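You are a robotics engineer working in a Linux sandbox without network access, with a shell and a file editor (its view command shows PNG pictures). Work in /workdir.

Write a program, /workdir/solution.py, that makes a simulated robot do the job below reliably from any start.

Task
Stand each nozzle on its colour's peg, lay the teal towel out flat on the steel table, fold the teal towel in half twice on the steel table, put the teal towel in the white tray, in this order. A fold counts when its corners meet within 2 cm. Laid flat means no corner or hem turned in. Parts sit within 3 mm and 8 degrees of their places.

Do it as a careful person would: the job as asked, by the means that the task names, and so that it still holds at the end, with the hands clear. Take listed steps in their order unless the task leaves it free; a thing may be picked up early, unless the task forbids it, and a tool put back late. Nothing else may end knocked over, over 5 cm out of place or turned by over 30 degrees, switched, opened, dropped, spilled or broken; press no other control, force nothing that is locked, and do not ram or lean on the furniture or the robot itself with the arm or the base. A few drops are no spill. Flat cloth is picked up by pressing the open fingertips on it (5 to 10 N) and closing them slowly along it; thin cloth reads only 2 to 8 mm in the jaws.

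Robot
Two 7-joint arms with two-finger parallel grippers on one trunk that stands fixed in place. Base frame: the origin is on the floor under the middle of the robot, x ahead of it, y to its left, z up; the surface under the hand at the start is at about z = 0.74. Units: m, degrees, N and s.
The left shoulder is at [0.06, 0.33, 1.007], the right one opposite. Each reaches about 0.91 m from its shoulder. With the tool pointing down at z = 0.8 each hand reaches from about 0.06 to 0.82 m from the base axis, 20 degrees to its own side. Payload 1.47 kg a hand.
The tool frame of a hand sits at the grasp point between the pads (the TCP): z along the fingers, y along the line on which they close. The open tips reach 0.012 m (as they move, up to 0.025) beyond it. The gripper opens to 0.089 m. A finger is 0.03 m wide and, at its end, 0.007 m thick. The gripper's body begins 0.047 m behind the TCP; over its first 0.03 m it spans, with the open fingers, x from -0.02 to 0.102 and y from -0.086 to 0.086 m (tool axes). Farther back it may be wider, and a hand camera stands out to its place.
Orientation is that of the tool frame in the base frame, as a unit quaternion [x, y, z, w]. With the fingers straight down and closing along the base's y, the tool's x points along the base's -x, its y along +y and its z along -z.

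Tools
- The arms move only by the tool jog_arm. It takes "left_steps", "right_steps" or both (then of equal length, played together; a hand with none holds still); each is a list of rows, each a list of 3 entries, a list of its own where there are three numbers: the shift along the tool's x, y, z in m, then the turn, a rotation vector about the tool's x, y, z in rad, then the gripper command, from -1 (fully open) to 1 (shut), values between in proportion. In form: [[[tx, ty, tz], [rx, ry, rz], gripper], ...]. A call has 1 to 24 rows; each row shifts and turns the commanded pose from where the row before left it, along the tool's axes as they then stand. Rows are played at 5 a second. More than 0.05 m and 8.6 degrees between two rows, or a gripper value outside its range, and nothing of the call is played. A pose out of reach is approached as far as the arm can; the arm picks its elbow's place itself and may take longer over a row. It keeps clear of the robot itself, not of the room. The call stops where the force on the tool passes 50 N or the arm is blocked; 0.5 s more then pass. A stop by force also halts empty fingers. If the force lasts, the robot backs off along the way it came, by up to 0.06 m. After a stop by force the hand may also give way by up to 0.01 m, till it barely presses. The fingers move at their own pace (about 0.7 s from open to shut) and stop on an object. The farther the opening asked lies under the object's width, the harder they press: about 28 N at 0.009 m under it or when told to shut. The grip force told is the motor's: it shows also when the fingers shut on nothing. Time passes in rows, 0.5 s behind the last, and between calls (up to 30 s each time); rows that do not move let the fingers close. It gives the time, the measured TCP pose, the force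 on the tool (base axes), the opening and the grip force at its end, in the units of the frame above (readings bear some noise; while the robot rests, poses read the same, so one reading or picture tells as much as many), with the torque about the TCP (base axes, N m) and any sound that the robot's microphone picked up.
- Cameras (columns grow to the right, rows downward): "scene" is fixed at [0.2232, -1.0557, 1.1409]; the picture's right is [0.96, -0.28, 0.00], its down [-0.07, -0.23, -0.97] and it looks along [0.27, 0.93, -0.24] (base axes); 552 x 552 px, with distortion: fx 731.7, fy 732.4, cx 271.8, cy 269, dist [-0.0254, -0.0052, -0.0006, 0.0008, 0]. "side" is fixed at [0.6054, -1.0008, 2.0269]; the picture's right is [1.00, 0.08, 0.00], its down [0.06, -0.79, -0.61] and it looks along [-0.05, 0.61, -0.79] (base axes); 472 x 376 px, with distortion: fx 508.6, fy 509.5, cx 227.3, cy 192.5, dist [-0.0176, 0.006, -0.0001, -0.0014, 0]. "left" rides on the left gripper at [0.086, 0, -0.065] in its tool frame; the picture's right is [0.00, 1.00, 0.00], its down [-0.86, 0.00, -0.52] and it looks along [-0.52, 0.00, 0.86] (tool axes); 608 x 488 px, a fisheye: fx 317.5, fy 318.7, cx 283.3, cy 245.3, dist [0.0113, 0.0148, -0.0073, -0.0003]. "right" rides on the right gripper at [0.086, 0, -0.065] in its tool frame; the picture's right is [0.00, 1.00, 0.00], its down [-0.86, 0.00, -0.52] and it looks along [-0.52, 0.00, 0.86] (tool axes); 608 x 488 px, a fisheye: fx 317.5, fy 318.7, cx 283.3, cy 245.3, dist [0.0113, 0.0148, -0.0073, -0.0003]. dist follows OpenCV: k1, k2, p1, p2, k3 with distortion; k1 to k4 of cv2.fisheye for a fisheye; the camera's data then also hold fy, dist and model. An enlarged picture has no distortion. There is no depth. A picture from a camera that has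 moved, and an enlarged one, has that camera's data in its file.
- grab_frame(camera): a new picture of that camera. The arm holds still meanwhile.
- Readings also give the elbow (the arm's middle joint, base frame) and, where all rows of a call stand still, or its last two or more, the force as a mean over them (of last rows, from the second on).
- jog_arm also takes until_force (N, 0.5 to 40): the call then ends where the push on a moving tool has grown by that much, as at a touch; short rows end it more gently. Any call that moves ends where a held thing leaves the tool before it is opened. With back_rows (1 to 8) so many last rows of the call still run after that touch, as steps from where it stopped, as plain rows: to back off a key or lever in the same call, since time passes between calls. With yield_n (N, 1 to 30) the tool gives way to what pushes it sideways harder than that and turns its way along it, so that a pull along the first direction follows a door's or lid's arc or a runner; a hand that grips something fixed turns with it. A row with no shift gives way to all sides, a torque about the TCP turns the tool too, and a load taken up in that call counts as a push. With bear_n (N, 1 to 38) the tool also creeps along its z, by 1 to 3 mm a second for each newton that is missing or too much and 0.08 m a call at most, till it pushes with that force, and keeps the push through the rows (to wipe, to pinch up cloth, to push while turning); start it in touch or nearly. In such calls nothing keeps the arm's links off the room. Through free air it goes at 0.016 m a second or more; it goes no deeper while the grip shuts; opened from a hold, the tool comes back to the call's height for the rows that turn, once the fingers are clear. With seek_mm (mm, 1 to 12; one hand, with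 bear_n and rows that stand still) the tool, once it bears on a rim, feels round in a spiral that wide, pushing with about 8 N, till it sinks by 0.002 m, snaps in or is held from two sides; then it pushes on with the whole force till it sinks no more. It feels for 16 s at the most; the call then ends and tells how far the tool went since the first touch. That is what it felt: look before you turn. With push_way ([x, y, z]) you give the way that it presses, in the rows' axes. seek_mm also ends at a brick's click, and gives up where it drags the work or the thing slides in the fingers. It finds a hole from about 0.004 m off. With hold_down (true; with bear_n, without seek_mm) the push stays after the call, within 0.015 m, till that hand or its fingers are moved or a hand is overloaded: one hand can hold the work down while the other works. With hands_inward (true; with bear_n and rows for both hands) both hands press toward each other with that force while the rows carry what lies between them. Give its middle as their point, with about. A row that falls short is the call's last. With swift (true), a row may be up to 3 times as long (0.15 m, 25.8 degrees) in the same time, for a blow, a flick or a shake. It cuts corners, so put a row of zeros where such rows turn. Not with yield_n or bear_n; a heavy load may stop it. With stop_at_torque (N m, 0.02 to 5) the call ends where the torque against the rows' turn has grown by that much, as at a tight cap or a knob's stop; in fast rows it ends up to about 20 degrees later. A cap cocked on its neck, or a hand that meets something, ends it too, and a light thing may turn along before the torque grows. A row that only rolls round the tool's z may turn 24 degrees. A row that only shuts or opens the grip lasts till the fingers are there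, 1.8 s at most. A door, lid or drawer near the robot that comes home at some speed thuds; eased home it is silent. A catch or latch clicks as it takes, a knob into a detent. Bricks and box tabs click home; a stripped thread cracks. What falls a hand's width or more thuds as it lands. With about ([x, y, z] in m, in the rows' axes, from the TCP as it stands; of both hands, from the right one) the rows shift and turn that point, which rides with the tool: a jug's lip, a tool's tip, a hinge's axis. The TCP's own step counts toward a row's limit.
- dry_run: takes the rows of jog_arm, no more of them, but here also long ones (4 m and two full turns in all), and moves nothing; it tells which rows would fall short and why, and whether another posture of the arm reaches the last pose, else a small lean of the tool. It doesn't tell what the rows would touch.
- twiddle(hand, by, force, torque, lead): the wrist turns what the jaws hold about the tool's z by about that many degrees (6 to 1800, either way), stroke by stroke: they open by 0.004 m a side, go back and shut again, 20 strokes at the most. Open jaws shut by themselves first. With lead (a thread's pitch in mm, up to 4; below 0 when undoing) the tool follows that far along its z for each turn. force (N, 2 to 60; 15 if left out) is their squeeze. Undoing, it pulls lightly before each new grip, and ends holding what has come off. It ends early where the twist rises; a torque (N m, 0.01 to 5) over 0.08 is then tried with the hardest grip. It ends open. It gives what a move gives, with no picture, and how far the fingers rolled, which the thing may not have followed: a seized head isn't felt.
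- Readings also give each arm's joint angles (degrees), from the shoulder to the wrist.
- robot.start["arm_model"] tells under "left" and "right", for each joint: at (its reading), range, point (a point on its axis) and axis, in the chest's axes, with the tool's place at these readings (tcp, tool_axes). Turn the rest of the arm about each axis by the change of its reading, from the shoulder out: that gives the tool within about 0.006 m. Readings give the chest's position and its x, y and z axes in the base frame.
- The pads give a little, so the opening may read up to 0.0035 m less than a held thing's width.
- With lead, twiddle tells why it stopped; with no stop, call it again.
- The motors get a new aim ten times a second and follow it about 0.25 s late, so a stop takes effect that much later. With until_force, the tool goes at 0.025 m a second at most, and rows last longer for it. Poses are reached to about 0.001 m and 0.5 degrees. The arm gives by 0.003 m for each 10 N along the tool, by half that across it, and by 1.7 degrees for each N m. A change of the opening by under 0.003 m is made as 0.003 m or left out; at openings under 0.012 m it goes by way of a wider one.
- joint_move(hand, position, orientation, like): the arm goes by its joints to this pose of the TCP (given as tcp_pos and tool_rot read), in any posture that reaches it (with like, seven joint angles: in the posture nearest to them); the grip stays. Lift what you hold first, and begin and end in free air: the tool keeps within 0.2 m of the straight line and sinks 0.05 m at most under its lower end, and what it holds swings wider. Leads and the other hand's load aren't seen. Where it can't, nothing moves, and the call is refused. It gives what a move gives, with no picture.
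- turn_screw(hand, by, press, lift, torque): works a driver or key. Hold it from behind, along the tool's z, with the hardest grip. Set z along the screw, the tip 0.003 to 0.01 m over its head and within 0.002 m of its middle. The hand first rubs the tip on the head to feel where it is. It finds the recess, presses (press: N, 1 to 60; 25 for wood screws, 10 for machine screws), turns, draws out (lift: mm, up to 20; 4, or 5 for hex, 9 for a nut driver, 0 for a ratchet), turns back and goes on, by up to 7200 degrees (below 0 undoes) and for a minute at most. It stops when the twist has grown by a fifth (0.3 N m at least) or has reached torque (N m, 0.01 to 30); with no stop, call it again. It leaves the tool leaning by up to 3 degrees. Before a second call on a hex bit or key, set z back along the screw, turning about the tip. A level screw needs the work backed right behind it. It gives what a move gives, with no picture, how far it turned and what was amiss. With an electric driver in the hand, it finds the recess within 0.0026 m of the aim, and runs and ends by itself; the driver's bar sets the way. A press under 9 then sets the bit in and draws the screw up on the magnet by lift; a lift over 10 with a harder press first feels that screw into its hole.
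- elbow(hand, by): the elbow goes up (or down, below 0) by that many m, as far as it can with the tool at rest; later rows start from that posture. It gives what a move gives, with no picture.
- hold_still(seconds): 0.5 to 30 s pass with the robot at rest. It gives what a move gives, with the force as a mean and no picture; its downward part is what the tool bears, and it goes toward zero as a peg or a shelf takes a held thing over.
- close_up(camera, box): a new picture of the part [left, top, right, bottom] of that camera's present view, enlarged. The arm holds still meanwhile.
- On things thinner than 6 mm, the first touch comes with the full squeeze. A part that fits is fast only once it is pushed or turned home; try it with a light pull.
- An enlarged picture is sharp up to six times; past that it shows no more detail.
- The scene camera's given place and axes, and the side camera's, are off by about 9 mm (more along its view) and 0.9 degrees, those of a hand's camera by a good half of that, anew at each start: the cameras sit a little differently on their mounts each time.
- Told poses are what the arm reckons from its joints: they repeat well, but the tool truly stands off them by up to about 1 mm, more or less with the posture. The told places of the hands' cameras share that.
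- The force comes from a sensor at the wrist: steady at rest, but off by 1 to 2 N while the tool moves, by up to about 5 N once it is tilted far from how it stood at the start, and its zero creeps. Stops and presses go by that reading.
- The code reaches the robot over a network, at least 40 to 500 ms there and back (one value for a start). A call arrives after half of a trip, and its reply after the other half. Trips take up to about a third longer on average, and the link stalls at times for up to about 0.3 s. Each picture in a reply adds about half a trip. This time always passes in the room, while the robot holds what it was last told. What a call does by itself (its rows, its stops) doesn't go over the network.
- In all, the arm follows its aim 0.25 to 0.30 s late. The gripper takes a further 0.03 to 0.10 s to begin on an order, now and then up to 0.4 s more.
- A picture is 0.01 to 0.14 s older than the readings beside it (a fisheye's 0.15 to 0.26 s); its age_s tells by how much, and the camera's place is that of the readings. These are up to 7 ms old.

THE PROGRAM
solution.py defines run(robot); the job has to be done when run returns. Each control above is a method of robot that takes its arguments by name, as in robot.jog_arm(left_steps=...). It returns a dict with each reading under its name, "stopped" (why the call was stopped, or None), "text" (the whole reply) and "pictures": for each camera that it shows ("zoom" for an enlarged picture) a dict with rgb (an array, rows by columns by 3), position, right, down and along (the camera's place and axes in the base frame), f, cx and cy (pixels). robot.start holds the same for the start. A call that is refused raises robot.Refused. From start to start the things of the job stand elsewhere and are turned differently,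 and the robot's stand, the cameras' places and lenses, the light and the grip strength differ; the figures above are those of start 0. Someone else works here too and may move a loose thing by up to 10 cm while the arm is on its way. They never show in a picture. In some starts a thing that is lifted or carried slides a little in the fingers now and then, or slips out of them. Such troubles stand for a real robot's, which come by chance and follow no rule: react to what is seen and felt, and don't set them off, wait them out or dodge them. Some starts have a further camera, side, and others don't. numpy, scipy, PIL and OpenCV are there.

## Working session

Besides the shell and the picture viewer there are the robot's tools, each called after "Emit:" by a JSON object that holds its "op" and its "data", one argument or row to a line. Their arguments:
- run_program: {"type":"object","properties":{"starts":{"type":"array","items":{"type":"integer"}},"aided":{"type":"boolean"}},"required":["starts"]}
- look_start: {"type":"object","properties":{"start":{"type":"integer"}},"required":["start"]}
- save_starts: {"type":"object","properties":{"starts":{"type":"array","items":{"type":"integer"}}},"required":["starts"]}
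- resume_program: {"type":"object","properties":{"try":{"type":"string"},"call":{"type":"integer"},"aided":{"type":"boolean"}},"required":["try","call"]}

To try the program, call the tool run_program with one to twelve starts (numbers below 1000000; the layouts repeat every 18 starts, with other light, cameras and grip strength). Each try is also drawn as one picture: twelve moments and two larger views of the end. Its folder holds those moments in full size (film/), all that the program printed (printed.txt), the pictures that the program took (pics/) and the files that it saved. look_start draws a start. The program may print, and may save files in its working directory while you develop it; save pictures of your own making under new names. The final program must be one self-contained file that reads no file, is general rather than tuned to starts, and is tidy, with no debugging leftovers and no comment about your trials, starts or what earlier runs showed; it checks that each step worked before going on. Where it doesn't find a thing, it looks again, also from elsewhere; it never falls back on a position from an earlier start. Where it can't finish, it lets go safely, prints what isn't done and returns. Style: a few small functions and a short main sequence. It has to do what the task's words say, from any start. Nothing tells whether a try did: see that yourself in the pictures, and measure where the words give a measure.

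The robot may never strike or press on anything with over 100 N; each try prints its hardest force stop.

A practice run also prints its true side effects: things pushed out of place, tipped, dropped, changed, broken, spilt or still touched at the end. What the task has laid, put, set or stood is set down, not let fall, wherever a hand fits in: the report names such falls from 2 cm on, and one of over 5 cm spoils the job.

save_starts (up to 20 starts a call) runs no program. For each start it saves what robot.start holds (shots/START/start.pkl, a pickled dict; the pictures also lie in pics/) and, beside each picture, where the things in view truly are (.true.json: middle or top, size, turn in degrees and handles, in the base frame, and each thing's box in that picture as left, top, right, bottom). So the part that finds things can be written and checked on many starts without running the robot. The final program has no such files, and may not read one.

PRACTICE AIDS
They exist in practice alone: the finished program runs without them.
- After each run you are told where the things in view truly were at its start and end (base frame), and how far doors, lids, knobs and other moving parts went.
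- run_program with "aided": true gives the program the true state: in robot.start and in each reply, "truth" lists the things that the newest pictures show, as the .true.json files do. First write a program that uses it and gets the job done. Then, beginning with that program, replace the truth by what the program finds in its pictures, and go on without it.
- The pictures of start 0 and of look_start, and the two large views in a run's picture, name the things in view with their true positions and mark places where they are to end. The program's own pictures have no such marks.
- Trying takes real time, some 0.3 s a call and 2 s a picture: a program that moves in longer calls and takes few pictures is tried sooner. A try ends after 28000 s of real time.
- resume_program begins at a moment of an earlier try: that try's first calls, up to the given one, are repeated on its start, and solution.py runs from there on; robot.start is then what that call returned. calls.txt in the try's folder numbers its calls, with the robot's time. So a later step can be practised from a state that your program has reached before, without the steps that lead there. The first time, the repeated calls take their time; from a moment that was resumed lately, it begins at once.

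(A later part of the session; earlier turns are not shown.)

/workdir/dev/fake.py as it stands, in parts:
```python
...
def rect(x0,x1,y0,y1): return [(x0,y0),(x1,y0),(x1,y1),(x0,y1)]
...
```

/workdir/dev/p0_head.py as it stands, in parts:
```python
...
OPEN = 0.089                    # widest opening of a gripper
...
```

```bash
cd /workdir/dev; cat p7*.py p8*.py p9*.py
```

```text
# ---------------------------------------------------------------- spreading the towel

# (x from the table's front edge, height): the edge strokes the trailing cloth smooth as it is drawn up over it.
OVER_EDGE = ((-0.04, 0.33), (-0.04, 0.13), (0.05, 0.09))
LANDING = ((-0.075, 0.07), (-0.015, 0.03), (0, 0.008))       # (x from the end, height)
BLUNT = 0.0145                  # an outline that falls shorter of a corner than this has something turned in there


def tip_grip(tip, way):
    """A pleat just inside a corner, closing along the hem on one side of it (`way` 1 or -1)."""
    return Grip(tip.place + 0.03 * heading(bearing(tip.inward) + 12 * way), bearing(tip.inward) + 45 * way, bearing(-tip.inward))


def pinch_tip(rig, towel, hand, tip, way):
    """Pinch a corner; gives the yaw at which the cloth leaves the jaws toward the other hand, or None."""
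    if not pinch(rig, towel, {hand: tip_grip(tip, way)}):
        return None
    yaw = SIDE[hand] * (rig.aim[hand][3] - bearing(tip.inward)) - 90
    return SIDE[hand] * np.clip(wrapped(yaw - 165) + 165, 60, 280)


def first_tip(bench, tray, towel, tried):
    """What looks most like a corner, or else the cloth's middle: (hand, tip, way)."""
    depth = ndimage.distance_transform_edt(towel.mask * (GRID[..., 0] > bench.front))
    middle = Tip(GRID[np.unravel_index(depth.argmax(), depth.shape)] - [0.03, 0], heading(0), 60)
    options = [(tip.flaw + 30 * distance(tip.place, SHOULDER[hand][:2]) + 25 * sum(distance(p, tip.place) < 0.03 for p in tried)
                + way * (-1) ** len(tried), hand, tip, way) for tip in [*towel.tips(), middle] for hand in HANDS for way in (1, -1)
               if can_pinch(bench, tray, hand, tip_grip(tip, way))]
    if not options:
        raise Unfinished("no part of the towel is within reach")
    return min(options, key=lambda option: option[0])[1:]


def take_trailing_tip(rig, bench, tray, hand):
    """Pinch the corner that trails behind the other hand; gives the yaw as pinch_tip does, or None."""
    anchor = rig.place(OTHER[hand])[:2]
    for way in (1, -1, 1):
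        rig.go(hand, (bench.front + 0.05, bench.middle + 0.12 * SIDE[hand], 1.02), yaw=180 * SIDE[hand], lean=(20, 0),
               gap=OPEN, swift=True)
        towel = Towel([rig.look(hand)])
        tips = [tip for tip in towel.tips() if can_pinch(bench, tray, hand, tip_grip(tip, way))
                and SIDE[hand] * (tip.place[1] - anchor[1]) > 0.1]
        tip = max(tips, key=lambda tip: distance(tip.place, anchor) - 0.0007 * tip.flaw, default=None)
        plan_image("next", towel, bench, [tip.place] if tip else [])  #D
        note("next", hand, tip, tip and distance(tip.place, anchor), tip and true_index(tip.place))  #D
        if tip is None or not holds(rig, OTHER[hand]) or distance(tip_grip(tip, way).place, anchor) < 0.16:
            return None
        if yaw := pinch_tip(rig, towel, hand, tip, way):
            return yaw
    return None


def stretch_and_lay(rig, bench, yaws, end, slack, least=0, tuck=0):
    """Lift the towel by both pinches, draw it taut and lay it down so far from the edge; tells whether both kept hold."""
    station = [(bench.front + 0.12, 0.33)]
    rig.move({hand: [rig.pose(hand, z=max(rig.aim[hand][2], TOUCH_Z + 0.08))] for hand in HANDS})
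    if carry(rig, max(least - 0.02, 0.22), bench.middle, station, yaws) and carry(rig, 0.46, bench.middle, station, until_force=2.5):
        note("taut", span_of(rig), least, rig.force("left"), rig.force("right"), rig.width("left"), rig.width("right"))  #D
        span = max(span_of(rig), least) - slack
        stations = [(bench.front + x, height) for x, height in OVER_EDGE] + [(bench.front + end + x, height) for x, height in LANDING]
        if all(carry(rig, span - 2 * inward, bench.middle, part, step=step)
               for part, step, inward in ((stations[:2], 0.045, 0), (stations[2:-1], 0.03, 0), (stations[-1:], 0.012, tuck))):
            return True
    note("LOST", span_of(rig), rig.width("left"), rig.width("right"))  #D
    set_down(rig, bench)
    return False


def lay_by_diagonal(rig, bench, tray, towel, tried):
    """Take a corner and the one that trails behind it; laid down by these two, the towel shows a long hem."""
    first, tip, way = first_tip(bench, tray, towel, tried)
    note("first", first, tip, true_index(tip.place))  #D
    tried.append(tip.place)
    park(rig, bench, OTHER[first])
    yaws = {first: pinch_tip(rig, towel, first, tip, way)}
    if not yaws[first]:
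        return
    trail(rig, bench, first, yaws[first])
    yaws[OTHER[first]] = holds(rig, first) and take_trailing_tip(rig, bench, tray, OTHER[first])
    if not yaws[OTHER[first]]:
        park(rig, bench, OTHER[first])
        put_down(rig, bench, first)
    elif stretch_and_lay(rig, bench, yaws, 0.255, 0.02):
        let_go(rig, HANDS)


def hem_grips(bench, tray, towel, hem, attempt):
    """A pleat at each end of a long hem, as near as the hands can get; None if they cannot take it."""
    along, grips = unit(hem.left - hem.right), {}
    for hand, end in zip(HANDS, (hem.left, hem.right)):
        inward = -SIDE[hand] * along
        side = towel.edge(end + 0.018 * hem.inward, inward) - 0.018 * hem.inward
        options = (Grip(towel.edge(side + inset * inward, hem.inward) + 0.014 * hem.inward, bearing(along), drift=0.02 * inward)
                   for inset in np.array([VARIANT["inset"], 0.045, 0.06]) + 0.004 * attempt)
        grips[hand] = next((grip for grip in options if can_pinch(bench, tray, hand, grip)), None)
    return grips if all(grips.values()) and abs(bearing(along) - 90) < 50 else None


def lay_by_hem(rig, bench, tray, towel, far, attempt):
    """Lift the towel by a long hem, lay it down with the other one trailing and stroke the pleats out.

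    Taken by its near hem the towel turns over, and that hem comes down as a flap on top. Tells whether it was lifted.
    """
    grips = hem_grips(bench, tray, towel, towel.long_hem(far), attempt)
    note("hem", far, grips and [true_index(g.place) for g in grips.values()])  #D
    if not (grips and pinch(rig, towel, grips, 5, ANY_PLEAT if attempt else ONE_LAYER)):
        return False
    turn = 90 - bearing(grips["right"].drift)
    yaws = {hand: SIDE[hand] * np.clip(SIDE[hand] * (rig.aim[hand][3] + turn), 30, 305) for hand in HANDS}
    if stretch_and_lay(rig, bench, yaws, 0.275 if far > 0 else 0.22, 0.008, span_of(rig), VARIANT["tuck"] * (far > 0)):
        zoom(HANDS)  #D
        tuck = VARIANT["tuck"] * (far > 0)
        strokes = {}
        for hand, grip in grips.items():
            start = rig.aim[hand][:2] + TIPS * np.sin(np.radians(rig.aim[hand][4:6]))
            strokes[hand] = [grip_pose(rig, hand, Grip(start + [0, SIDE[hand] * travel], 90, gap=gap), TOUCH_Z - 0.002)
                             for travel, gap in [(0, 0), *np.linspace((0, 0), (0.024 + tuck, grip.gap), 6)]]
        rig.move(strokes)
        let_go(rig, HANDS, grips["left"].gap)
    return True


def plough_pose(rig, hand, start, way, gap, height):
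    """The jaws open by `gap` along `way`, the rear fingertip at `start` and this high, the front one a little higher."""
    tilt = 1.5
    tips = TIPS - 0.059 + np.sqrt(0.059 ** 2 - (gap / 2 - 0.0075) ** 2) + gap / 2 * np.radians(tilt)
    return grip_pose(rig, hand, Grip(start + gap / 2 * way, bearing(way), gap=gap, tilt=tilt), TABLE + tips + height)


def plough(rig, bench, tray, towel, far):
    """Push out what lies turned over on top at a hem's corners: one finger pins the cloth while the other opens."""
    strokes = {}
    for hand, side in SIDE.items():
        reached, lack = towel.lack(side, far)
        way = far * towel.across if far * unit(lack) @ towel.across > 0.82 else unit(lack)
        depth, inward = lack @ way, -side * towel.along - far * towel.across
        start = reached - (depth + 0.012) * way + 0.016 * (inward - (inward @ way) * way)
        gap = min(2 * depth + 0.035, 0.085)
        while gap > 0.03 and not can_pinch(bench, tray, hand, Grip(start + gap / 2 * way, bearing(way), gap=gap)):
            gap -= 0.005
        if BLUNT - 0.002 < np.linalg.norm(lack) < 0.09 and gap > 0.03:
            strokes[hand] = start, way, gap
    note("plough", far, strokes)  #D
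    if strokes:
        for height, options in ((0.07, {"swift": True}), (0.02, {}), (-0.003, {"step": 0.006})):
            rig.move({hand: [plough_pose(rig, hand, start, way, 0, height)] for hand, (start, way, _) in strokes.items()}, **options)
        note("  pinned", [rig.force(hand) for hand in strokes])  #D
        rig.move({hand: [plough_pose(rig, hand, start, way, share * gap, -0.003) for share in np.linspace(0.1, 1, 10)]
                  for hand, (start, way, gap) in strokes.items()})
        note("  ploughed", [rig.force(hand) for hand in strokes])  #D
        rig.move({hand: [rig.pose(hand, z=TOUCH_Z + 0.08)] for hand in strokes})


def lies_clear(bench, tray, towel):
    """Whether the towel lies crosswise on the bare table."""
    return (towel.along[1] > 0.8 and towel.outline[:, 0].min() > bench.front - 0.005
            and min(distance(towel.outline, peg).min() for peg in bench.pegs.values()) > 0.024
            and (not tray.found or tray.outside(towel.outline).min() > 0))


def find_towel(rig, bench):
    """The towel and the tray as both hands see them; where they see no cloth, they look from elsewhere."""
    for shift in ((0, 0), (0.12, 0), (0, 0.1), (0, -0.12)):
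        views = look_down(rig, bench, shift)
        towel = Towel(views)
        if towel.area > 0.005:
            return towel, Tray(views[1])
    raise Unfinished("the towel was not found on the table")


def since(moves, *kinds):
    """The moves made after the last one of these kinds."""
    return list(itertools.takewhile(lambda move: move not in kinds, reversed(moves)))


def next_move(towel, moves):
    """What to do to the towel as it lies, after these moves."""
    if not towel.is_open():
        return "flip" if moves[-1:] == ["diagonal"] and towel.long_hem(-1) else "diagonal"
    smoothings, ploughings = since(moves, "flip", "diagonal").count("smooth"), since(moves, "flip", "diagonal", "smooth")
    if towel.bluntness(1) > BLUNT:
        if len(ploughings) < (1 if smoothings else 4):
            return "plough far"
    elif smoothings and towel.bluntness(-1) > BLUNT and ploughings.count("plough near") < 2:
        return "plough near"
    elif smoothings < 3:
        return "smooth"
    return "flip" if since(moves, "diagonal").count("flip") < 5 else "diagonal"


def spread(rig, bench):
    """Work on the towel, a move at a time, till it lies flat."""
    tried, moves, misses = [], [], 0
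    for _ in range(120):
        towel, tray = find_towel(rig, bench)
        report("spread", towel, bench)  #D
        if towel.is_flat(0.009 + 0.001 * min(moves.count("smooth"), 4)) and lies_clear(bench, tray, towel):
            return towel
        if _ROB.last["clock"] > VARIANT["limit"]: raise Unfinished("time")  #D
        if tray.found and tray_overlap(bench, tray) > 0.03 and tray.outside(towel.outline).min() > 0.01:
            make_room(rig, bench)
            continue
        move = next_move(towel, moves) if misses < 3 else "diagonal"
        if move == "diagonal":
            lay_by_diagonal(rig, bench, tray, towel, tried)
        elif move.startswith("plough"):
            plough(rig, bench, tray, towel, 1 if move == "plough far" else -1)
        elif not lay_by_hem(rig, bench, tray, towel, 1 if move == "smooth" else -1, misses):
            misses += 1
            continue
        moves.append(move)
        misses = 0
    raise Unfinished("the towel could not be laid flat")


# ---------------------------------------------------------------- folding
# A fold is made by lifting the towel at its middle, so that both halves hang. Drawn up over the table's front edge
# from there, the layers close on each other evenly.

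FLAT, STRIP, PACKET = (LENGTH, WIDTH), (LENGTH + 0.004, WIDTH / 2 + 0.002), (LENGTH / 2 + 0.006, WIDTH / 2 + 0.005)


def draw_over_edge(rig, bench, ends, yaw, hanging, tray=None):
    """Lift a pinched fold, draw it up over the edge, lay it down at {hand: end} and let go of it."""
    turn, floor, rim = (tray.turn, 0.004, 0.02) if tray else (0, 0, 0)
    way = heading(turn)
    edges = {hand: end - way * (end[0] - bench.front) / way[0] for hand, end in ends.items()}
    stages = ((edges, 0.035, [(0.06, hanging + 0.03)]),
              (edges, 0.04, [(-0.035, hanging + 0.03), (-0.035, rim + 0.06), (0.03, rim + 0.04)]),
              (ends, 0.02, [(-0.03, rim + 0.03), (0, floor + 0.014)]))
    rig.move({hand: [rig.pose(hand, z=TOUCH_Z + hanging + 0.03)] for hand in ends}, step=0.03)
    for origins, step, stations in stages:
        if all(holds(rig, hand) for hand in ends):
            rig.move({hand: [rig.reaching(hand, (*(origin + travel * way), TOUCH_Z + height), yaw=SIDE[hand] * yaw + turn)
                             for travel, height in stations] for hand, origin in origins.items()}, step=step)
    note("  drawn", [rig.width(hand) for hand in ends])  #D
    if not all(holds(rig, hand) for hand in ends):
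        return set_down(rig, bench)
    rig.move({hand: [rig.pose(hand, gap=0.017)] for hand in ends})
    rig.move({hand: [rig.pose(hand, end + 0.022 * way, TOUCH_Z + floor + height) for height in (0.04, 0.09)]
              for hand, end in ends.items()}, step=0.025)


def fold_lengthwise(rig, bench, tray, towel, attempt):
    """Bring the long hems together; they come to lie toward the robot."""
    grips = {}
    for hand, side in SIDE.items():
        middle = np.mean([towel.edge(towel.boxed(0.75 * side, far), -far * towel.across) for far in (1, -1)], 0)
        end = towel.edge(middle + 0.125 * side * towel.size[0] * towel.along, -side * towel.along)
        options = (Grip(end - inset * side * towel.along, bearing(towel.across), 90 * side)
                   for inset in np.array([0.022, 0.04, 0.06]) + 0.008 * attempt)
        grips[hand] = next((grip for grip in options if can_pinch(bench, tray, hand, grip)), None)
    if all(grips.values()) and pinch(rig, towel, grips):
        ends = {hand: np.array([bench.front + 0.17, bench.middle + side * span_of(rig) / 2]) for hand, side in SIDE.items()}
        draw_over_edge(rig, bench, ends, 270, WIDTH / 2)


def fold_across(rig, bench, tray, towel, attempt):
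    """Bring the strip's ends together; they come to lie toward the robot."""
    middle = np.mean([towel.edge(towel.boxed(side, 0), -side * towel.along) for side in (1, -1)], 0)
    grip = Grip(middle - (0.01, 0.025, 0, 0.035, 0.015)[attempt] * towel.across, bearing(towel.along))
    park(rig, bench, "left")
    if pinch(rig, towel, {"right": grip}, 9.5, TWO_LAYERS if attempt < 4 else ANY_PLEAT):
        draw_over_edge(rig, bench, {"right": np.array([bench.front + 0.205, bench.middle - 0.11])}, 90, LENGTH / 2)


def fold_twice(rig, bench, towel):
    """Fold the flat towel, checking its outline after each fold; gives the packet, or None if a fold went wrong."""
    tray = Tray(towel.views[1])
    for fold, before, after in ((fold_lengthwise, FLAT, STRIP), (fold_across, STRIP, PACKET)):
        for attempt in range(5):
            fold(rig, bench, tray, towel, attempt)
            towel, tray = find_towel(rig, bench)
            report("fold1" if fold is fold_lengthwise else "fold2", towel, bench)  #D
            if not towel.measures(*before):
                break
        if not towel.measures(*after):
            return None
    return towel


def draw_into_tray(rig, bench, tray, packet, attempt):
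    """Scoop up the packet's fold, one fingertip on it and one beyond it, and draw the packet over the tray's rim."""
    inward = -packet.along * np.sign(packet.along[0])
    fold = packet.edge(packet.centre - inward * packet.size[0] / 2, inward)
    grip = Grip(fold + (0.005 + 0.002 * attempt) * inward, bearing(inward), 90, 0.03, 0.015 * inward)
    if can_pinch(bench, tray, "right", grip) and pinch(rig, packet, {"right": grip}, 9, TWO_LAYERS):
        draw_over_edge(rig, bench, {"right": tray.centre + 0.078 * heading(tray.turn)}, 90, LENGTH / 2, tray)


def put_in_tray(rig, bench, packet):
    """Tells whether the packet came to lie in the tray, still folded."""
    for attempt in range(5):
        park(rig, bench, "left")
        draw_into_tray(rig, bench, look_at_tray(rig, bench)[0], packet, attempt)
        tray, view = look_at_tray(rig, bench)
        packet = Towel([view])
        report("end", packet, bench)  #D
        if tray.outside(packet.outline).max() < 0:
            return packet.measures(*1.02 * np.array(PACKET))
        packet, _ = find_towel(rig, bench)
        if not packet.measures(*PACKET):
            break
    return False


# ---------------------------------------------------------------- the job

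def fold_into_tray(rig, bench):
    """Lay the towel flat, fold it and put it in the tray; where it comes out askew, it is spread and folded anew."""
    make_room(rig, bench)
    for _ in range(5):
        packet = fold_twice(rig, bench, spread(rig, bench))
        if packet and put_in_tray(rig, bench, packet):
            return
    raise Unfinished("the towel did not stay neatly folded")


def withdraw(rig, bench):
    """Put down whatever is held, and take the hands clear."""
    if bench and any(holds(rig, hand) for hand in HANDS):
        set_down(rig, bench)
    let_go(rig, HANDS)
    rig.move({hand: [HOME[hand]] for hand in HANDS}, swift=True)


def run(robot):
    choose_variant(robot)  #D
    rig, bench = Rig(robot), None
    to_do = ["nozzles on their pegs", "towel laid flat, folded twice and in the tray", "tray back in its place"]
    try:
        bench = survey(rig)
        if left_over := place_nozzles(rig, bench):
            raise Unfinished("these nozzles are not seated: " + ", ".join(left_over))
        to_do.pop(0)
        fold_into_tray(rig, bench)
        to_do.pop(0)
        put_tray_back(rig, bench)
        to_do.pop(0)
    except (Unfinished, robot.Refused) as reason:
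        print(f"Stopped, as {reason}. Not done: {'; '.join(to_do)}.")
    withdraw(rig, bench)
    if not to_do:
        print("Done.")
```

```bash
cd /workdir/dev; cat dbg.py build.py jobs.py xr.py x2.py
```

```text
import time as _time, pickle as _pickle
_LOG = []
_T0 = _time.time()
_ROB = None
def _fmt(a):
    if isinstance(a, (float, np.floating)): return f"{a:.4f}".rstrip("0")
    if isinstance(a, np.ndarray) and a.dtype.kind == "f": return str(np.round(a, 4).tolist()).replace(" ", "")
    if isinstance(a, dict): return "{" + " ".join(f"{k}:{_fmt(v)}" for k, v in a.items()) + "}"
    if isinstance(a, (list, tuple)): return "[" + ",".join(_fmt(v) for v in a) + "]"
    return str(a)
def note(*a):
    if _ROB is None: print(*map(_fmt, a)); return
    with open("log.txt", "a") as f: f.write(f"[{_ROB.n} {_ROB.last.get('clock', 0):.0f}s] " + " ".join(map(_fmt, a)) + "\n")
def truth(name):
    for t in (_ROB.last.get("truth") or [] if _ROB else []):
        if name in t["name"]: return t
def tt():
    t = truth("towel")
    return t and (t["own_corners"], t["lies_open"])
def peek(*cams):
    for c in cams:
        if c in _ROB.start["pictures"] or c == "scene": _ROB.grab_frame(camera=c)
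def dump(tag, obj):
    if _ROB is not None: _pickle.dump(obj, open(f"d{_ROB.n:03d}_{tag}.pkl", "wb"))
def dimg(tag, img):
    if _ROB is not None: cv2.imwrite(f"d{_ROB.n:03d}_{tag}.png", img)
class _Spy:
    def __init__(s, robot):
        s.robot, s.start, s.Refused, s.n, s.last = robot, robot.start, robot.Refused, 0, dict(robot.start)
    def __getattr__(s, name):
        def f(**k):
            r = getattr(s.robot, name)(**k)
            s.n += 1; s.last.update(r)
            with open("trace.txt", "a") as o:
                t = truth("towel")
                o.write(f"{s.n} {name} t={s.last['clock']} w={_time.time()-_T0:.0f} " + _fmt({a: (len(b) if a.endswith('steps') else b) for a, b in k.items()}) + " " + " ".join(f"{h[0]}:{s.last[h+'_tcp_pos']} F{s.last[h+'_wrist_force']} g{s.last[h+'_grip_width']}/{s.last[h+'_grasp_force']} e{s.last[h+'_elbow']} q{s.last[h+'_joint angles']}".replace(", ", ",") for h in HANDS if h + "_steps" in k or k.get("hand") == h) + (f" T{t['own_corners']} {t['lies_open']}".replace(", ", ",") if t and name == "grab_frame" else "") + (f" STOP {r['stopped']}" if r.get("stopped") else "") + "".join(" | " + l for l in r["text"].split("\n") if not l.startswith(("left_", "right_", "chest", "clock", "left joints allow", "right joints allow")) and name not in ("grab_frame", "close_up")) + "\n")
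            if name in ("grab_frame", "close_up") and s.last.get("truth"):
                with open("truths.txt", "a") as o: o.write(repr((s.n, s.last["truth"])) + "\n")
            return r
        return f
_run = run
def run(robot):
    global _ROB
    _ROB = _Spy(robot)
    _run(_ROB)
def plan_image(tag, towel, bench, marks=()):
    sel = (slice(int((bench.front - 0.25) / CELL), int((bench.front + 0.22) / CELL)), slice(int((bench.middle + 0.4 - 0.25 * (tag == "end")) / CELL), int((bench.middle + 1.0 - 0.25 * (tag == "end")) / CELL)))
    g = cv2.resize(GRID[sel].astype(np.float32), None, fx=1.5, fy=1.5)[::-1, ::-1].copy()
    v = towel.views[0]
    im = np.clip(v.sample(v.balanced, g, CLOTH_Z) * 170, 0, 255).astype(np.uint8)[:, :, ::-1].copy()
    px = lambda p: tuple(int(round(a)) for a in ((g[0, 0] - p[:2]) / (CELL / 1.5))[::-1])
    for p in towel.outline[::3]: cv2.circle(im, px(p), 0, (0, 255, 255), -1)
    t = tt()
    for i, k in enumerate(t[0] if t else []):
        cv2.circle(im, px(np.array(k)), 2, (0, 0, 255), -1); cv2.putText(im, str(i), px(np.array(k)), 0, 0.5, (0, 0, 255), 1)
    for p in marks: cv2.circle(im, px(np.array(p)), 6, (255, 0, 0), 1)
    dimg(tag, im)
ZOOM = [False]
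def zoom(hands, size=70):
    if not ZOOM[0]: return
    for hand in hands:
        if ZOOM[0] is not True and hand != ZOOM[0]: continue
        p = _ROB.last["pictures"].get(hand) if 0 else _ROB.start["pictures"][hand]
        cx, cy = p["cx"], p["cy"] + 35
        _ROB.close_up(camera=hand, box=[int(cx - size), int(cy - size), int(cx + size), int(cy + size)])
def flatness():
    c = np.array(tt()[0]); d = lambda i, j: round(float(distance(c[i], c[j])) * 1000)
    return f"sides {d(0,1)} {d(2,3)} | {d(1,2)} {d(0,3)} | {d(0,2)} {d(1,3)} z{((c[:,2]-0.74)*1000).round().astype(int).tolist()} open {tt()[1]}"
VARIANT = {"tuck": 0, "inset": 0.032, "limit": 700, "seed": 0}
def ticket():
    import os
    os.makedirs("/tmp/tickets", exist_ok=True)
    for n in range(1000):
        try: os.mkdir(f"/tmp/tickets/{n}"); return n
        except FileExistsError: pass
def corner_errors(towel):
    c = np.array(tt()[0]); out = []
    for left, far in ((1, 1), (-1, 1), (1, -1), (-1, -1)):
        d = distance(c[:, :2], sum(towel.lack(left, far))); i = d.argmin()
        out.append(f"{i}:{d[i]*1000:.0f}^{(c[i,2]-0.74)*1000:.0f}")
    return "err " + " ".join(out)
def choose_variant(robot):
    seed = int(abs(robot.start["left_tcp_pos"][0]) * 1e4) + int(abs(robot.start["right_tcp_pos"][0]) * 1e4)
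    seed = VARIANT["seed"] = ticket()
    VARIANT["tuck"] = (0, 0.008)[seed % 2]
    ZOOM[0] = False
    note("VARIANT", VARIANT)
def true_index(place):
    t = tt()
    if not t: return None
    d = distance(np.array(t[0])[:, :2], place); return int(d.argmin()), round(float(d.min()), 3)
def report(tag, towel, bench):
    note(tag.upper(), flatness() if tt() else "", corner_errors(towel) if tt() and towel.is_open() else "", "| size", towel.size.round(3), "fill", round(towel.area / max(towel.size.prod(), 1e-6), 3), "blunt", [round(np.linalg.norm(towel.lack(l, f)[1]) * 1000) for f in (1, -1) for l in (1, -1)] if towel.is_open() else "", "flaws", [int(t.flaw) for t in towel.tips()])
    plan_image(tag, towel, bench)
    if tag != "spread" and tt(): note("   corners", tt()[0])

def hang(tag, rig, hand):
    peek("scene")
    t = tt()
    if t: note(tag, np.sort(distance(np.array(t[0]), rig.place(hand))).round(3))
import sys, glob, re
final = '--final' in sys.argv
extra = [a for a in sys.argv[1:] if a.endswith('.py')]
src = ''.join(open(f).read() for f in sorted(glob.glob('/workdir/dev/p[0-9]*.py')))
if final:
    src = ''.join(l for l in src.splitlines(True) if not l.rstrip().endswith('#D')).rstrip() + '\n'
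else:
    src += ''.join('\n' + open(f).read() for f in extra)
    if 'def run(' not in src: src += '\ndef run(robot): pass\n'
    src += '\n' + open('/workdir/dev/dbg.py').read()
    open('/workdir/dev/sol.py', 'w').write(src)
if '--lib' not in sys.argv: open('/workdir/solution.py', 'w').write(src)
compile(src, 's', 'exec')
"""jobs.py 'python list of dicts with run=...' : queue for resumed experiments"""
import sys,re,pickle,json,shutil,numpy as np
from off import *
st=pickle.load(open('/workdir/shots/0/start.pkl','rb'))
model=json.loads(json.dumps(st['arm_model'],default=lambda a:np.asarray(a).tolist()))
jobs=eval(sys.argv[1])
for j in jobs:
    d='/workdir/runs/'+j['run']; log=open(d+'/log.txt').read()
    j['state']=dict(model=model,fix={h:v.tolist() for h,v in fixes(d).items()},pegs=eval(re.search(r'pegs (\[.*?\])',log).group(1)),
        cams={h:{k:v for k,v in json.load(open(pics(d,'*'+h)[0][:-4]+'.json')).items() if k in('cx','cy')} for h in('left','right')},
        moved=next((eval(l.split()[-1]) for l in log.split('\n') if ' rim ' in l),[0.,0.]))
json.dump(jobs,open('/tmp/jobs.json','w')); shutil.rmtree('/tmp/tickets',ignore_errors=True); print(len(jobs),'jobs')

def resumed(robot):
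    import json
    job = json.load(open("/tmp/jobs.json"))[ticket()]; s = job.pop("state")
    VARIANT.update(job); note("JOB", job)
    robot.start.setdefault("arm_model", s["model"])
    robot.start.setdefault("chest position", [0.0, 0.0, 1.0071])
    robot.start["pictures"] = s["cams"]
    rig = Rig(robot)
    rig.fix = {h: np.array(v) for h, v in s["fix"].items()}
    bench = Bench.__new__(Bench)
    pegs = np.array(s["pegs"]).reshape(4, 2)
    bench.pegs, bench.rack = dict(zip(COLOURS, pegs)), pegs.mean(0)
    bench.front, bench.middle = bench.rack[0] - 0.142, pegs[:, 1].min() - 0.058 - LENGTH / 2
    bench.tray_moved = np.array(s["moved"])
    rig.wall = bench.wall = bench.rack[1] + 0.245
    return rig, bench, job

def rel(tag, rig, hand="right", cams=("scene",)):
    peek(*cams)
    if tt():
        c = np.array(tt()[0]); D = np.linalg.norm(c[:, None] - c[None], axis=-1)
        note(tag, f"max {D.max()*1000:.0f}", str(((c - rig.place(hand)) * 1000).round().astype(int).tolist()).replace(" ", ""), "w", rig.width(hand))

def run(robot):
    rig, bench, J = resumed(robot)
    ZOOM[0] = J.get("zoom", False)
    for v in J.get("smooths", []):
        VARIANT.update(v); note("VARIANT", v)
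        towel, tray = find_towel(rig, bench); report("spread", towel, bench); towel.is_flat(0.01)
        lay_by_hem(rig, bench, tray, towel, 1, 0)
    ZOOM[0] = False
    towel, tray = find_towel(rig, bench); report("spread", towel, bench); towel.is_flat(0.01)
    if J.get("fold"):
        packet = fold_twice(rig, bench, towel)
        note("result", packet and put_in_tray(rig, bench, packet))
        put_tray_back(rig, bench)
        withdraw(rig, bench)
```

```bash
cd /workdir/dev; cat fake.py; cat f3.py sm.py
```

```text
"""A kinematic stand-in for the robot, to catch coding errors before a slow run."""
import pickle,sys,os,numpy as np,cv2
from scipy.spatial.transform import Rotation as R
import sol
from sol import *
import time; time.sleep=lambda s:None
class Fake:
    class Refused(Exception): pass
    def __init__(s,shapes):
        s.start=pickle.load(open('/workdir/shots/0/start.pkl','rb')); s.r={k:v for k,v in s.start.items() if k not in('pictures','truth')}
        s.shapes=shapes; s.k=0; s.n=0; s.was=False; s.tray=np.array([0.615,-0.405])
    def reply(s,**k):
        s.n+=1
        if s.n>3000: raise SystemExit('too many calls')
        return dict(s.r,**dict(dict(stopped=None,text='',pictures={}),**k))
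    def jog_arm(s,**k):
        stopped=None
        for h in HANDS:
            rows=k.get(h+'_steps',[]); assert len(rows)<=24
            p=np.array(s.r[h+'_tcp_pos']); q=R.from_quat(s.r[h+'_tool_rot'])
            for t,w,g in rows:
                m=3 if k.get('swift') else 1
                assert np.linalg.norm(t)<=0.05*m and np.degrees(np.linalg.norm(w))<=8.6*m,(t,w)
                p=p+q.apply(t); q=q*R.from_rotvec(w); old=s.r[h+'_grip_width']; s.r[h+'_grip_width']=max((1-g)/2*OPEN,0.002)
                if old<0.003 and s.r[h+'_grip_width']>0.003: s.was=True
                if k.get('until_force')==2.5 and abs(p[1]+0.06)>s.span/2: stopped='force'; break
            if rows and p[2]<TOUCH_Z and 'until_force' in k: p[2]=TOUCH_Z+0.002; stopped='force'
            s.r[h+'_tcp_pos']=p.tolist(); s.r[h+'_tool_rot']=q.as_quat().tolist()
        return s.reply(stopped=stopped)
    span=0.43
    def __getattr__(s,name): return lambda **k:s.reply()
    def grab_frame(s,camera):
        if camera=='scene': return s.reply()
        if s.was: s.k=min(s.k+1,len(s.shapes)-1); s.was=False
        p=dict(s.start['pictures'][camera]); q=R.from_quat(s.r[camera+'_tool_rot'])
        p.update(position=np.array(s.r[camera+'_tcp_pos'])+q.apply([0.086,0,-0.065]),right=q.apply([0,1,0]),down=q.apply([-0.857,0,-0.515]),along=q.apply([-0.515,0,0.857]))
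        v=View(p,np.zeros(6)); h,w=p['rgb'].shape[:2]; px=np.stack(np.meshgrid(np.arange(w),np.arange(h)),-1)
        g=v.on_plane(px,TABLE+0.002); im=np.full((h,w,3),170,np.uint8)
        top=np.zeros((1200,1600),np.uint8); cv2.fillPoly(top,[((np.array(s.shapes[s.k])+[0,0.8])*1000)[:,::-1].astype(np.int32)],1)
        g2=v.on_plane(px,RIM_Z); im[abs((abs(g2-s.tray)-TRAY/2).max(-1))<0.002]=230
        im[cv2.remap(top,((g[...,1]+0.8)*1000).astype(np.float32),(g[...,0]*1000).astype(np.float32),cv2.INTER_NEAREST)>0]=(20,110,108)
        p['rgb']=im
        return s.reply(pictures={camera:p})
class B: pass
def bench():
    b=Bench.__new__(Bench); b.pegs=dict(zip(COLOURS,np.array([[0.59,0.336-0.054*i] for i in range(4)]))); b.rack=np.array([0.59,0.255]); b.front=0.448; b.wall=0.5; b.middle=-0.0785; b.tray_moved=np.zeros(2); return b
def rect(x0,x1,y0,y1): return [(x0,y0),(x1,y0),(x1,y1),(x0,y1)]
heap=[(0.55,-0.1),(0.62,-0.16),(0.7,-0.1),(0.7,0.02),(0.6,0.05)]
tri=[(0.72,0.16),(0.72,-0.28),(0.51,-0.14)]
flat=rect(0.48,0.75,-0.254,0.131); strip=rect(0.48,0.615,-0.254,0.131); packet=rect(0.48,0.615,-0.06,0.131)
if __name__=='__main__':
    os.makedirs('/tmp/f',exist_ok=True); os.chdir('/tmp/f'); open('log.txt','w')
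    sol.survey=lambda rig:(turn_cameras_outward(rig),bench())[1]; sol.place_nozzles=lambda *a:[]; sol.Rig.tuck_elbow=lambda *a:None
    sol.run(Fake(eval(sys.argv[1])))
    os.system("grep -v -e changed -e press -e lifted log.txt | cut -c1-130 | tail -%s"%(sys.argv[2] if len(sys.argv)>2 else 30))
import sys,re,glob,numpy as np
a,b=int(sys.argv[1]),int(sys.argv[-1])
for d in sorted(glob.glob('/workdir/runs/*')):
    if not a<=int(d.split('/')[-1][:3])<=b: continue
    L=open(d+'/log.txt').read().replace(', ',',').split('\n'); print(d.split('/')[-1],L[0].split('JOB')[-1].split('VARIANT')[-1]); last=''
    for i,l in enumerate(L):
        if 'lifted' in l: last=re.sub(r'.*?\] +','',l,count=1)
        if re.search(r'\] +(hang|laid|outside|MISS)',l): print('     ',re.sub(r'.*?\] +','',l,count=1))
        m=re.match(r'\[(\d+) \d+s\] (FOLD1|FOLD2|END)',l)
        if m and i+1<len(L) and 'corners' in L[i+1]:
            c=np.array(eval(L[i+1].split('corners')[1]))*1000
            sz=re.search(r'size (\S+ fill \S+)',l).group(1); f=lambda a:str(np.round(a).astype(int).tolist()).replace(' ','')
            if m.group(2)=='FOLD1':
                c=c[np.argsort(c[:,1])]; p=[q[np.argsort(q[:,2])] for q in (c[:2],c[2:])]
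                print('  ',m.group(1),'F1 top-bottom',f(p[0][1]-p[0][0]),f(p[1][1]-p[1][0]),sz,last)
            else:
                c=c[np.argsort(c[:,2],kind='stable')]; D=np.linalg.norm(c[:,None]-c[None],axis=-1)
                print('  ',m.group(1),m.group(2),f'max {D.max():.0f}',f(c-[*np.median(c[:,:2],0),740]),sz,last)
import sys,re,glob
for d in sorted(glob.glob(f'/workdir/runs/{sys.argv[1]}')):
    out='== '+d.split('/')[-1]
    for l in open(d+'/log.txt'):
        n,l=re.match(r'\[(\d+) \d+s\] *(.*)',l).groups(); w=l.split()
        if w[0] in('SPREAD','FOLD1','FOLD2','END','REFOLD1','PACKET'):
            o=re.search(r'open ([\d.]+)',l); out+=f"\n{n}:{w[0][:6].replace('SPREAD','')} {o and o.group(1)}"
            if len(sys.argv)>2 and (not o or float(o.group(1))>0.8 or w[0]!='SPREAD'): out+=' '+re.sub(r'open [\d.]+ |size |fill [\d.]+ | flaws.*|sides ','',l[len(w[0]):].replace(', ',','))
        elif w[0]=='first': out+=f" first{w[1][0].upper()}{w[-1]}"
        elif w[0]=='hem': out+=f" {'SMOOTH' if w[1]=='1' else 'FLIP'} {w[2].replace('0.0','.0')}"
        elif w[0]=='next': out+=f" >{w[1][0].upper()}{w[-1].replace('0.0','.0')}"
        elif w[0]=='changed' and float(w[2])>0.25: out+=f" chg{w[2][:4]}"
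        elif w[0]=='lifted': out+=' w'+'/'.join(f"{float(x)*1000:.1f}" for x in w[1].strip('[]').split(','))
        elif w[0]=='thin': out+=' THIN'+w[1]
        elif w[0] in ('stand','bring','wall'): out+=' '+w[0]+n
        elif w[0]=='taut': out+=f" T{w[1][:5]}"
        elif w[0]=='LOST': out+=f" LOST{w[3][:4]}"
        elif w[0] in('MISS','caught'): out+=f" {w[0]}{n}"
        elif w[0] in('hung','shaken'): out+=' '+w[0][0]+w[1].split(',')[-1][1:-1]
        elif w[0]=='plough' and w[2]!='{}': out+=' PL'+w[1]+''.join(h[0].upper() for h in ('left','right') if h in l)
        elif w[0]=='VARIANT': out+=l[7:]
    print(out)
```

```bash
cd /workdir/dev; python - <<'E'
s=open('fake.py').read()
s=s.replace("flat=rect(0.48,0.75,-0.254,0.131); strip=rect(0.48,0.615,-0.254,0.131); packet=rect(0.48,0.615,-0.06,0.131)","flat=rect(0.48,0.752,-0.256,0.134); strip=rect(0.48,0.618,-0.258,0.136); packet=rect(0.47,0.671,-0.24,-0.10); intray=rect(0.515,0.72,-0.477,-0.333)")
s=s.replace("max((1-g)/2*OPEN,0.002)","max((1-g)/2*OPEN,0.0035)").replace("if old<0.003 and s.r[h+'_grip_width']>0.003","if old<0.004 and s.r[h+'_grip_width']>0.004")
open('fake.py','w').write(s)
E
python build.py --lib && time python fake.py "[heap,heap,tri,tri,flat,strip,packet,intray]" 60
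```

```text
[0 0s] VARIANT {tuck:0 inset:0.032 limit:700 seed:0}
[4 0s] tray 0.0697 [0.614,-0.404] 0. None
[10 0s]   rim 0.0035 [0.0,0.0,0.0] [-0.0245,0.0]
[14 0s] tray 0.0697 [0.614,-0.404] 0. None
[20 0s]   rim 0.0035 [0.0,0.0,0.0] [-0.049,0.0]
[24 0s] tray 0.0696 [0.614,-0.406] 0. None
[30 0s]   rim 0.0035 [0.0,0.0,0.0] [-0.0715,0.0]
[34 0s] tray 0.0696 [0.614,-0.406] 0. None
[40 0s]   rim 0.0035 [0.0,0.0,0.0] [-0.094,0.0]
[45 0s] SPREAD   | size [0.39,0.272] fill 1.005 blunt [4,0,3,2] flaws [11,10,6,10]
[45 0s]   flat? [0.0,0.0,-0.001,0.0] [0.002,0.002,0.001,0.002] 0.009
[51 0s]   closed [[0.0035,[0.0,0.0,0.0]],[0.0035,[0.0,0.0,0.0]]]
[56 0s]   drawn [0.0035,0.0035]
[61 0s] FOLD1   | size [0.394,0.138] fill 1.007 blunt  flaws [9,12,7,8]
[67 0s]   closed [[0.0035,[0.0,0.0,0.0]]]
[72 0s]   drawn [0.0035]
[77 0s] FOLD2   | size [0.202,0.14] fill 1.004 blunt  flaws [7,6,8,9]
[80 0s] tray 0.0697 [0.614,-0.404] 0. None
[85 0s]   closed [[0.0035,[0.0,0.0,0.0]]]
[90 0s]   drawn [0.0035]
[94 0s] tray 0.0697 [0.614,-0.404] 0. None
[94 0s] END   | size [0.204,0.144] fill 1.01 blunt  flaws [6,7,6,6]
[96 0s] tray 0.0697 [0.614,-0.404] 0. None
[101 0s]   rim 0.0035 [0.0,0.0,0.0] [-0.0,0.0]
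Done.
real	0m8.644s
user	0m8.290s
sys	0m0.352s
```

```bash
cd /workdir/dev; python build.py xr.py x2.py; rm -rf /tmp/tickets
```

```text
(no output)
```

Emit:
{"op": "resume_program", "data": {
  "try": "026_start67",
  "call": 150,
  "aided": true
}}

```text
start 67: the program ran to its end; ended at 390 s after 78 calls; force stops 0; side effects: none; picture: runs/034_start67/film.png
truly, at the start (base frame, m): red flow nozzle middle [0.532, 0.192, 0.762], turned -171.0 degrees; yellow flow nozzle middle [0.476, 0.205, 0.762], turned 87.0 degrees; green flow nozzle middle [0.484, 0.387, 0.762], turned -80.0 degrees; blue flow nozzle middle [0.5, 0.474, 0.762], turned 64.0 degrees; teal towel middle [0.642, -0.033, 0.762], its own corners [[0.594, -0.039, 0.741], [0.567, -0.155, 0.741], [0.648, -0.129, 0.75], [0.756, 0.084, 0.741]], 32% lying open; steel table top [0.735, 0.0, 0.74], turned -90.0 degrees; white tray top [0.615, -0.315, 0.744], turned -90.0 degrees
truly, at the end (base frame, m): red flow nozzle middle [0.59, 0.385, 0.772], turned -170.0 degrees; yellow flow nozzle middle [0.589, 0.332, 0.772], turned 81.0 degrees; green flow nozzle middle [0.591, 0.278, 0.772], turned -79.0 degrees; blue flow nozzle middle [0.591, 0.224, 0.772], turned 64.0 degrees; teal towel middle [0.556, -0.022, 0.744], its own corners [[0.499, -0.196, 0.741], [0.495, -0.197, 0.743], [0.47, 0.147, 0.744], [0.497, 0.158, 0.751]], 47% lying open; steel table top [0.735, 0.0, 0.74], turned -90.0 degrees; white tray top [0.616, -0.317, 0.744], turned -90.0 degrees; white tray middle [0.616, -0.317, 0.752], turned -90.0 degrees; bench multimeter range knob middle [0.629, -0.588, 0.949], turned to 0.0 degrees (shut 0.0, open 180.0); cordless soldering iron middle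 [0.402, -0.63, 0.909], turned -6.0 degrees
truly, parts that move: bench multimeter range knob turns from 0 (shut) to 180 (open) degrees: 0 at the start, 0 to 0 on the way, 0 at the end
```

```bash
cd /workdir/dev; cat ../runs/034_start67/log.txt | cut -c1-260; ls ../runs/034_start67/ ../runs/034_start67/pics | tail -50
```

```text
[0 242s] JOB {run:026_start67 smooths:[{tuck:0.008}] zoom:True fold:1}
[0 242s] VARIANT {tuck:0.008}
[3 243s] SPREAD sides 272 271 | 395 377 | 471 474 z[1, 1, 1, 1] open 0.98 err 3:7^1 0:3^1 2:0^1 1:4^1 | size [0.392,0.278] fill 0.958 blunt [11,3,5,4] flaws [13,17,23,8]
[3 243s]   flat? [0.013,0.001,-0.0,0.003] [0.006,0.003,0.004,0.001] 0.01
[3 243s] hem 1 [[3,0.034],[0,0.036]]
[5 248s]   changed left 0.0583
[6 248s]   changed right 0.0779
[8 251s]   press [[[0.77,0.123,0.763,172.455,11.031,-1.461,0.04],5.4],[[0.732,-0.189,0.763,-187.545,0.0,0.0,0.04],2.7]]
[9 253s]   closed [[0.0024,[0.0,0.4,4.9]],[0.0027,[-0.1,-1.2,5.6]]]
[10 255s]   lifted [0.0024,0.0024]
[13 262s] taut 0.3024 0.274 [0.2,-1.4,-0.2] [-0.2,1.7,-0.2] 0.0024 0.0024
[24 278s] SPREAD sides 272 257 | 395 376 | 475 459 z[1, 1, 1, 1] open 0.97 err 3:22^1 0:1^1 2:7^1 1:7^1 | size [0.395,0.277] fill 0.96 blunt [14,3,2,11] flaws [9,11,33,29,6]
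[24 278s]   flat? [-0.0,0.007,0.0,0.002] [0.014,0.002,0.004,0.001] 0.01
[26 284s]   changed left 0.0202
[27 284s]   changed right 0.0113
[29 288s]   press [[[0.603,0.139,0.763,271.736,0.0,0.0,0.04],3.5],[[0.609,-0.204,0.763,-268.264,0.0,0.0,0.04],3.1]]
[30 296s]   closed [[0.0024,[0.3,-1.0,5.7]],[0.0024,[-0.2,0.5,5.7]]]
[31 298s]   lifted [0.0024,0.0021]
[35 307s]   drawn [0.0024,0.0021]
[40 312s] FOLD1 sides 6 17 | 393 383 | 388 389 z[1, 3, 16, 10] open 0.5  | size [0.396,0.136] fill 0.958 blunt  flaws [8,16,8,10]
[40 312s]    corners [[0.502,-0.226,0.741],[0.499,-0.231,0.743],[0.504,0.162,0.756],[0.519,0.157,0.75]]
[43 318s]   changed right 0.
[45 322s]   press [[[0.555,-0.032,0.763,-181.574,0.0,0.0,0.04],4.1]]
[46 330s]   closed [[0.0069,[0.4,0.2,7.8]]]
[47 332s]   lifted [0.0021]
[47 332s]   thin [0.0021]
[53 341s] FOLD2 sides 7 17 | 376 377 | 379 374 z[1, 2, 15, 10] open 0.49  | size [0.387,0.14] fill 0.951 blunt  flaws [16,8,12,14]
[53 341s]    corners [[0.493,-0.22,0.741],[0.487,-0.217,0.742],[0.497,0.159,0.755],[0.513,0.156,0.75]]
[56 348s]   changed right 0.019
[58 351s]   press [[[0.536,-0.028,0.763,-181.45,0.0,0.0,0.04],3.5]]
[59 359s]   closed [[0.0051,[-0.3,0.1,7.4]]]
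[60 361s]   lifted [0.0027]
[60 361s]   thin [0.0027]
[66 369s] FOLD2 sides 5 30 | 364 377 | 366 375 z[1, 2, 4, 11] open 0.5  | size [0.388,0.148] fill 0.897 blunt  flaws [5,10,9,19]
[66 369s]    corners [[0.499,-0.219,0.741],[0.494,-0.217,0.742],[0.47,0.146,0.744],[0.497,0.158,0.751]]
[66 369s] result None
[68 373s] tray 0.0518 [0.616,-0.38] 0. {name:white tray top:[0.616,-0.38,0.744] size:[0.232,0.262] yaw:-90.}
[73 383s]   rim 0.0027 [0.0,-0.4,0.1] [0.0,0.0]
film
film.png
log.txt
pics
printed.txt
solution.py
trace.txt
truths.txt

../runs/034_start67/pics:
181_right.json
181_right.png
183_left.json
183_left.png
184_right.json
184_right.png
186_left.json
186_left.png
187_right.json
187_right.png
200_zoom.json
200_zoom.png
201_zoom.json
201_zoom.png
206_left.json
206_left.png
207_right.json
207_right.png
210_left.json
210_left.png
211_right.json
211_right.png
225_left.json
225_left.png
226_right.json
226_right.png
229_right.json
229_right.png
239_left.json
239_left.png
240_right.json
240_right.png
244_right.json
244_right.png
254_left.json
254_left.png
255_right.json
255_right.png
257_right.json
257_right.png
```

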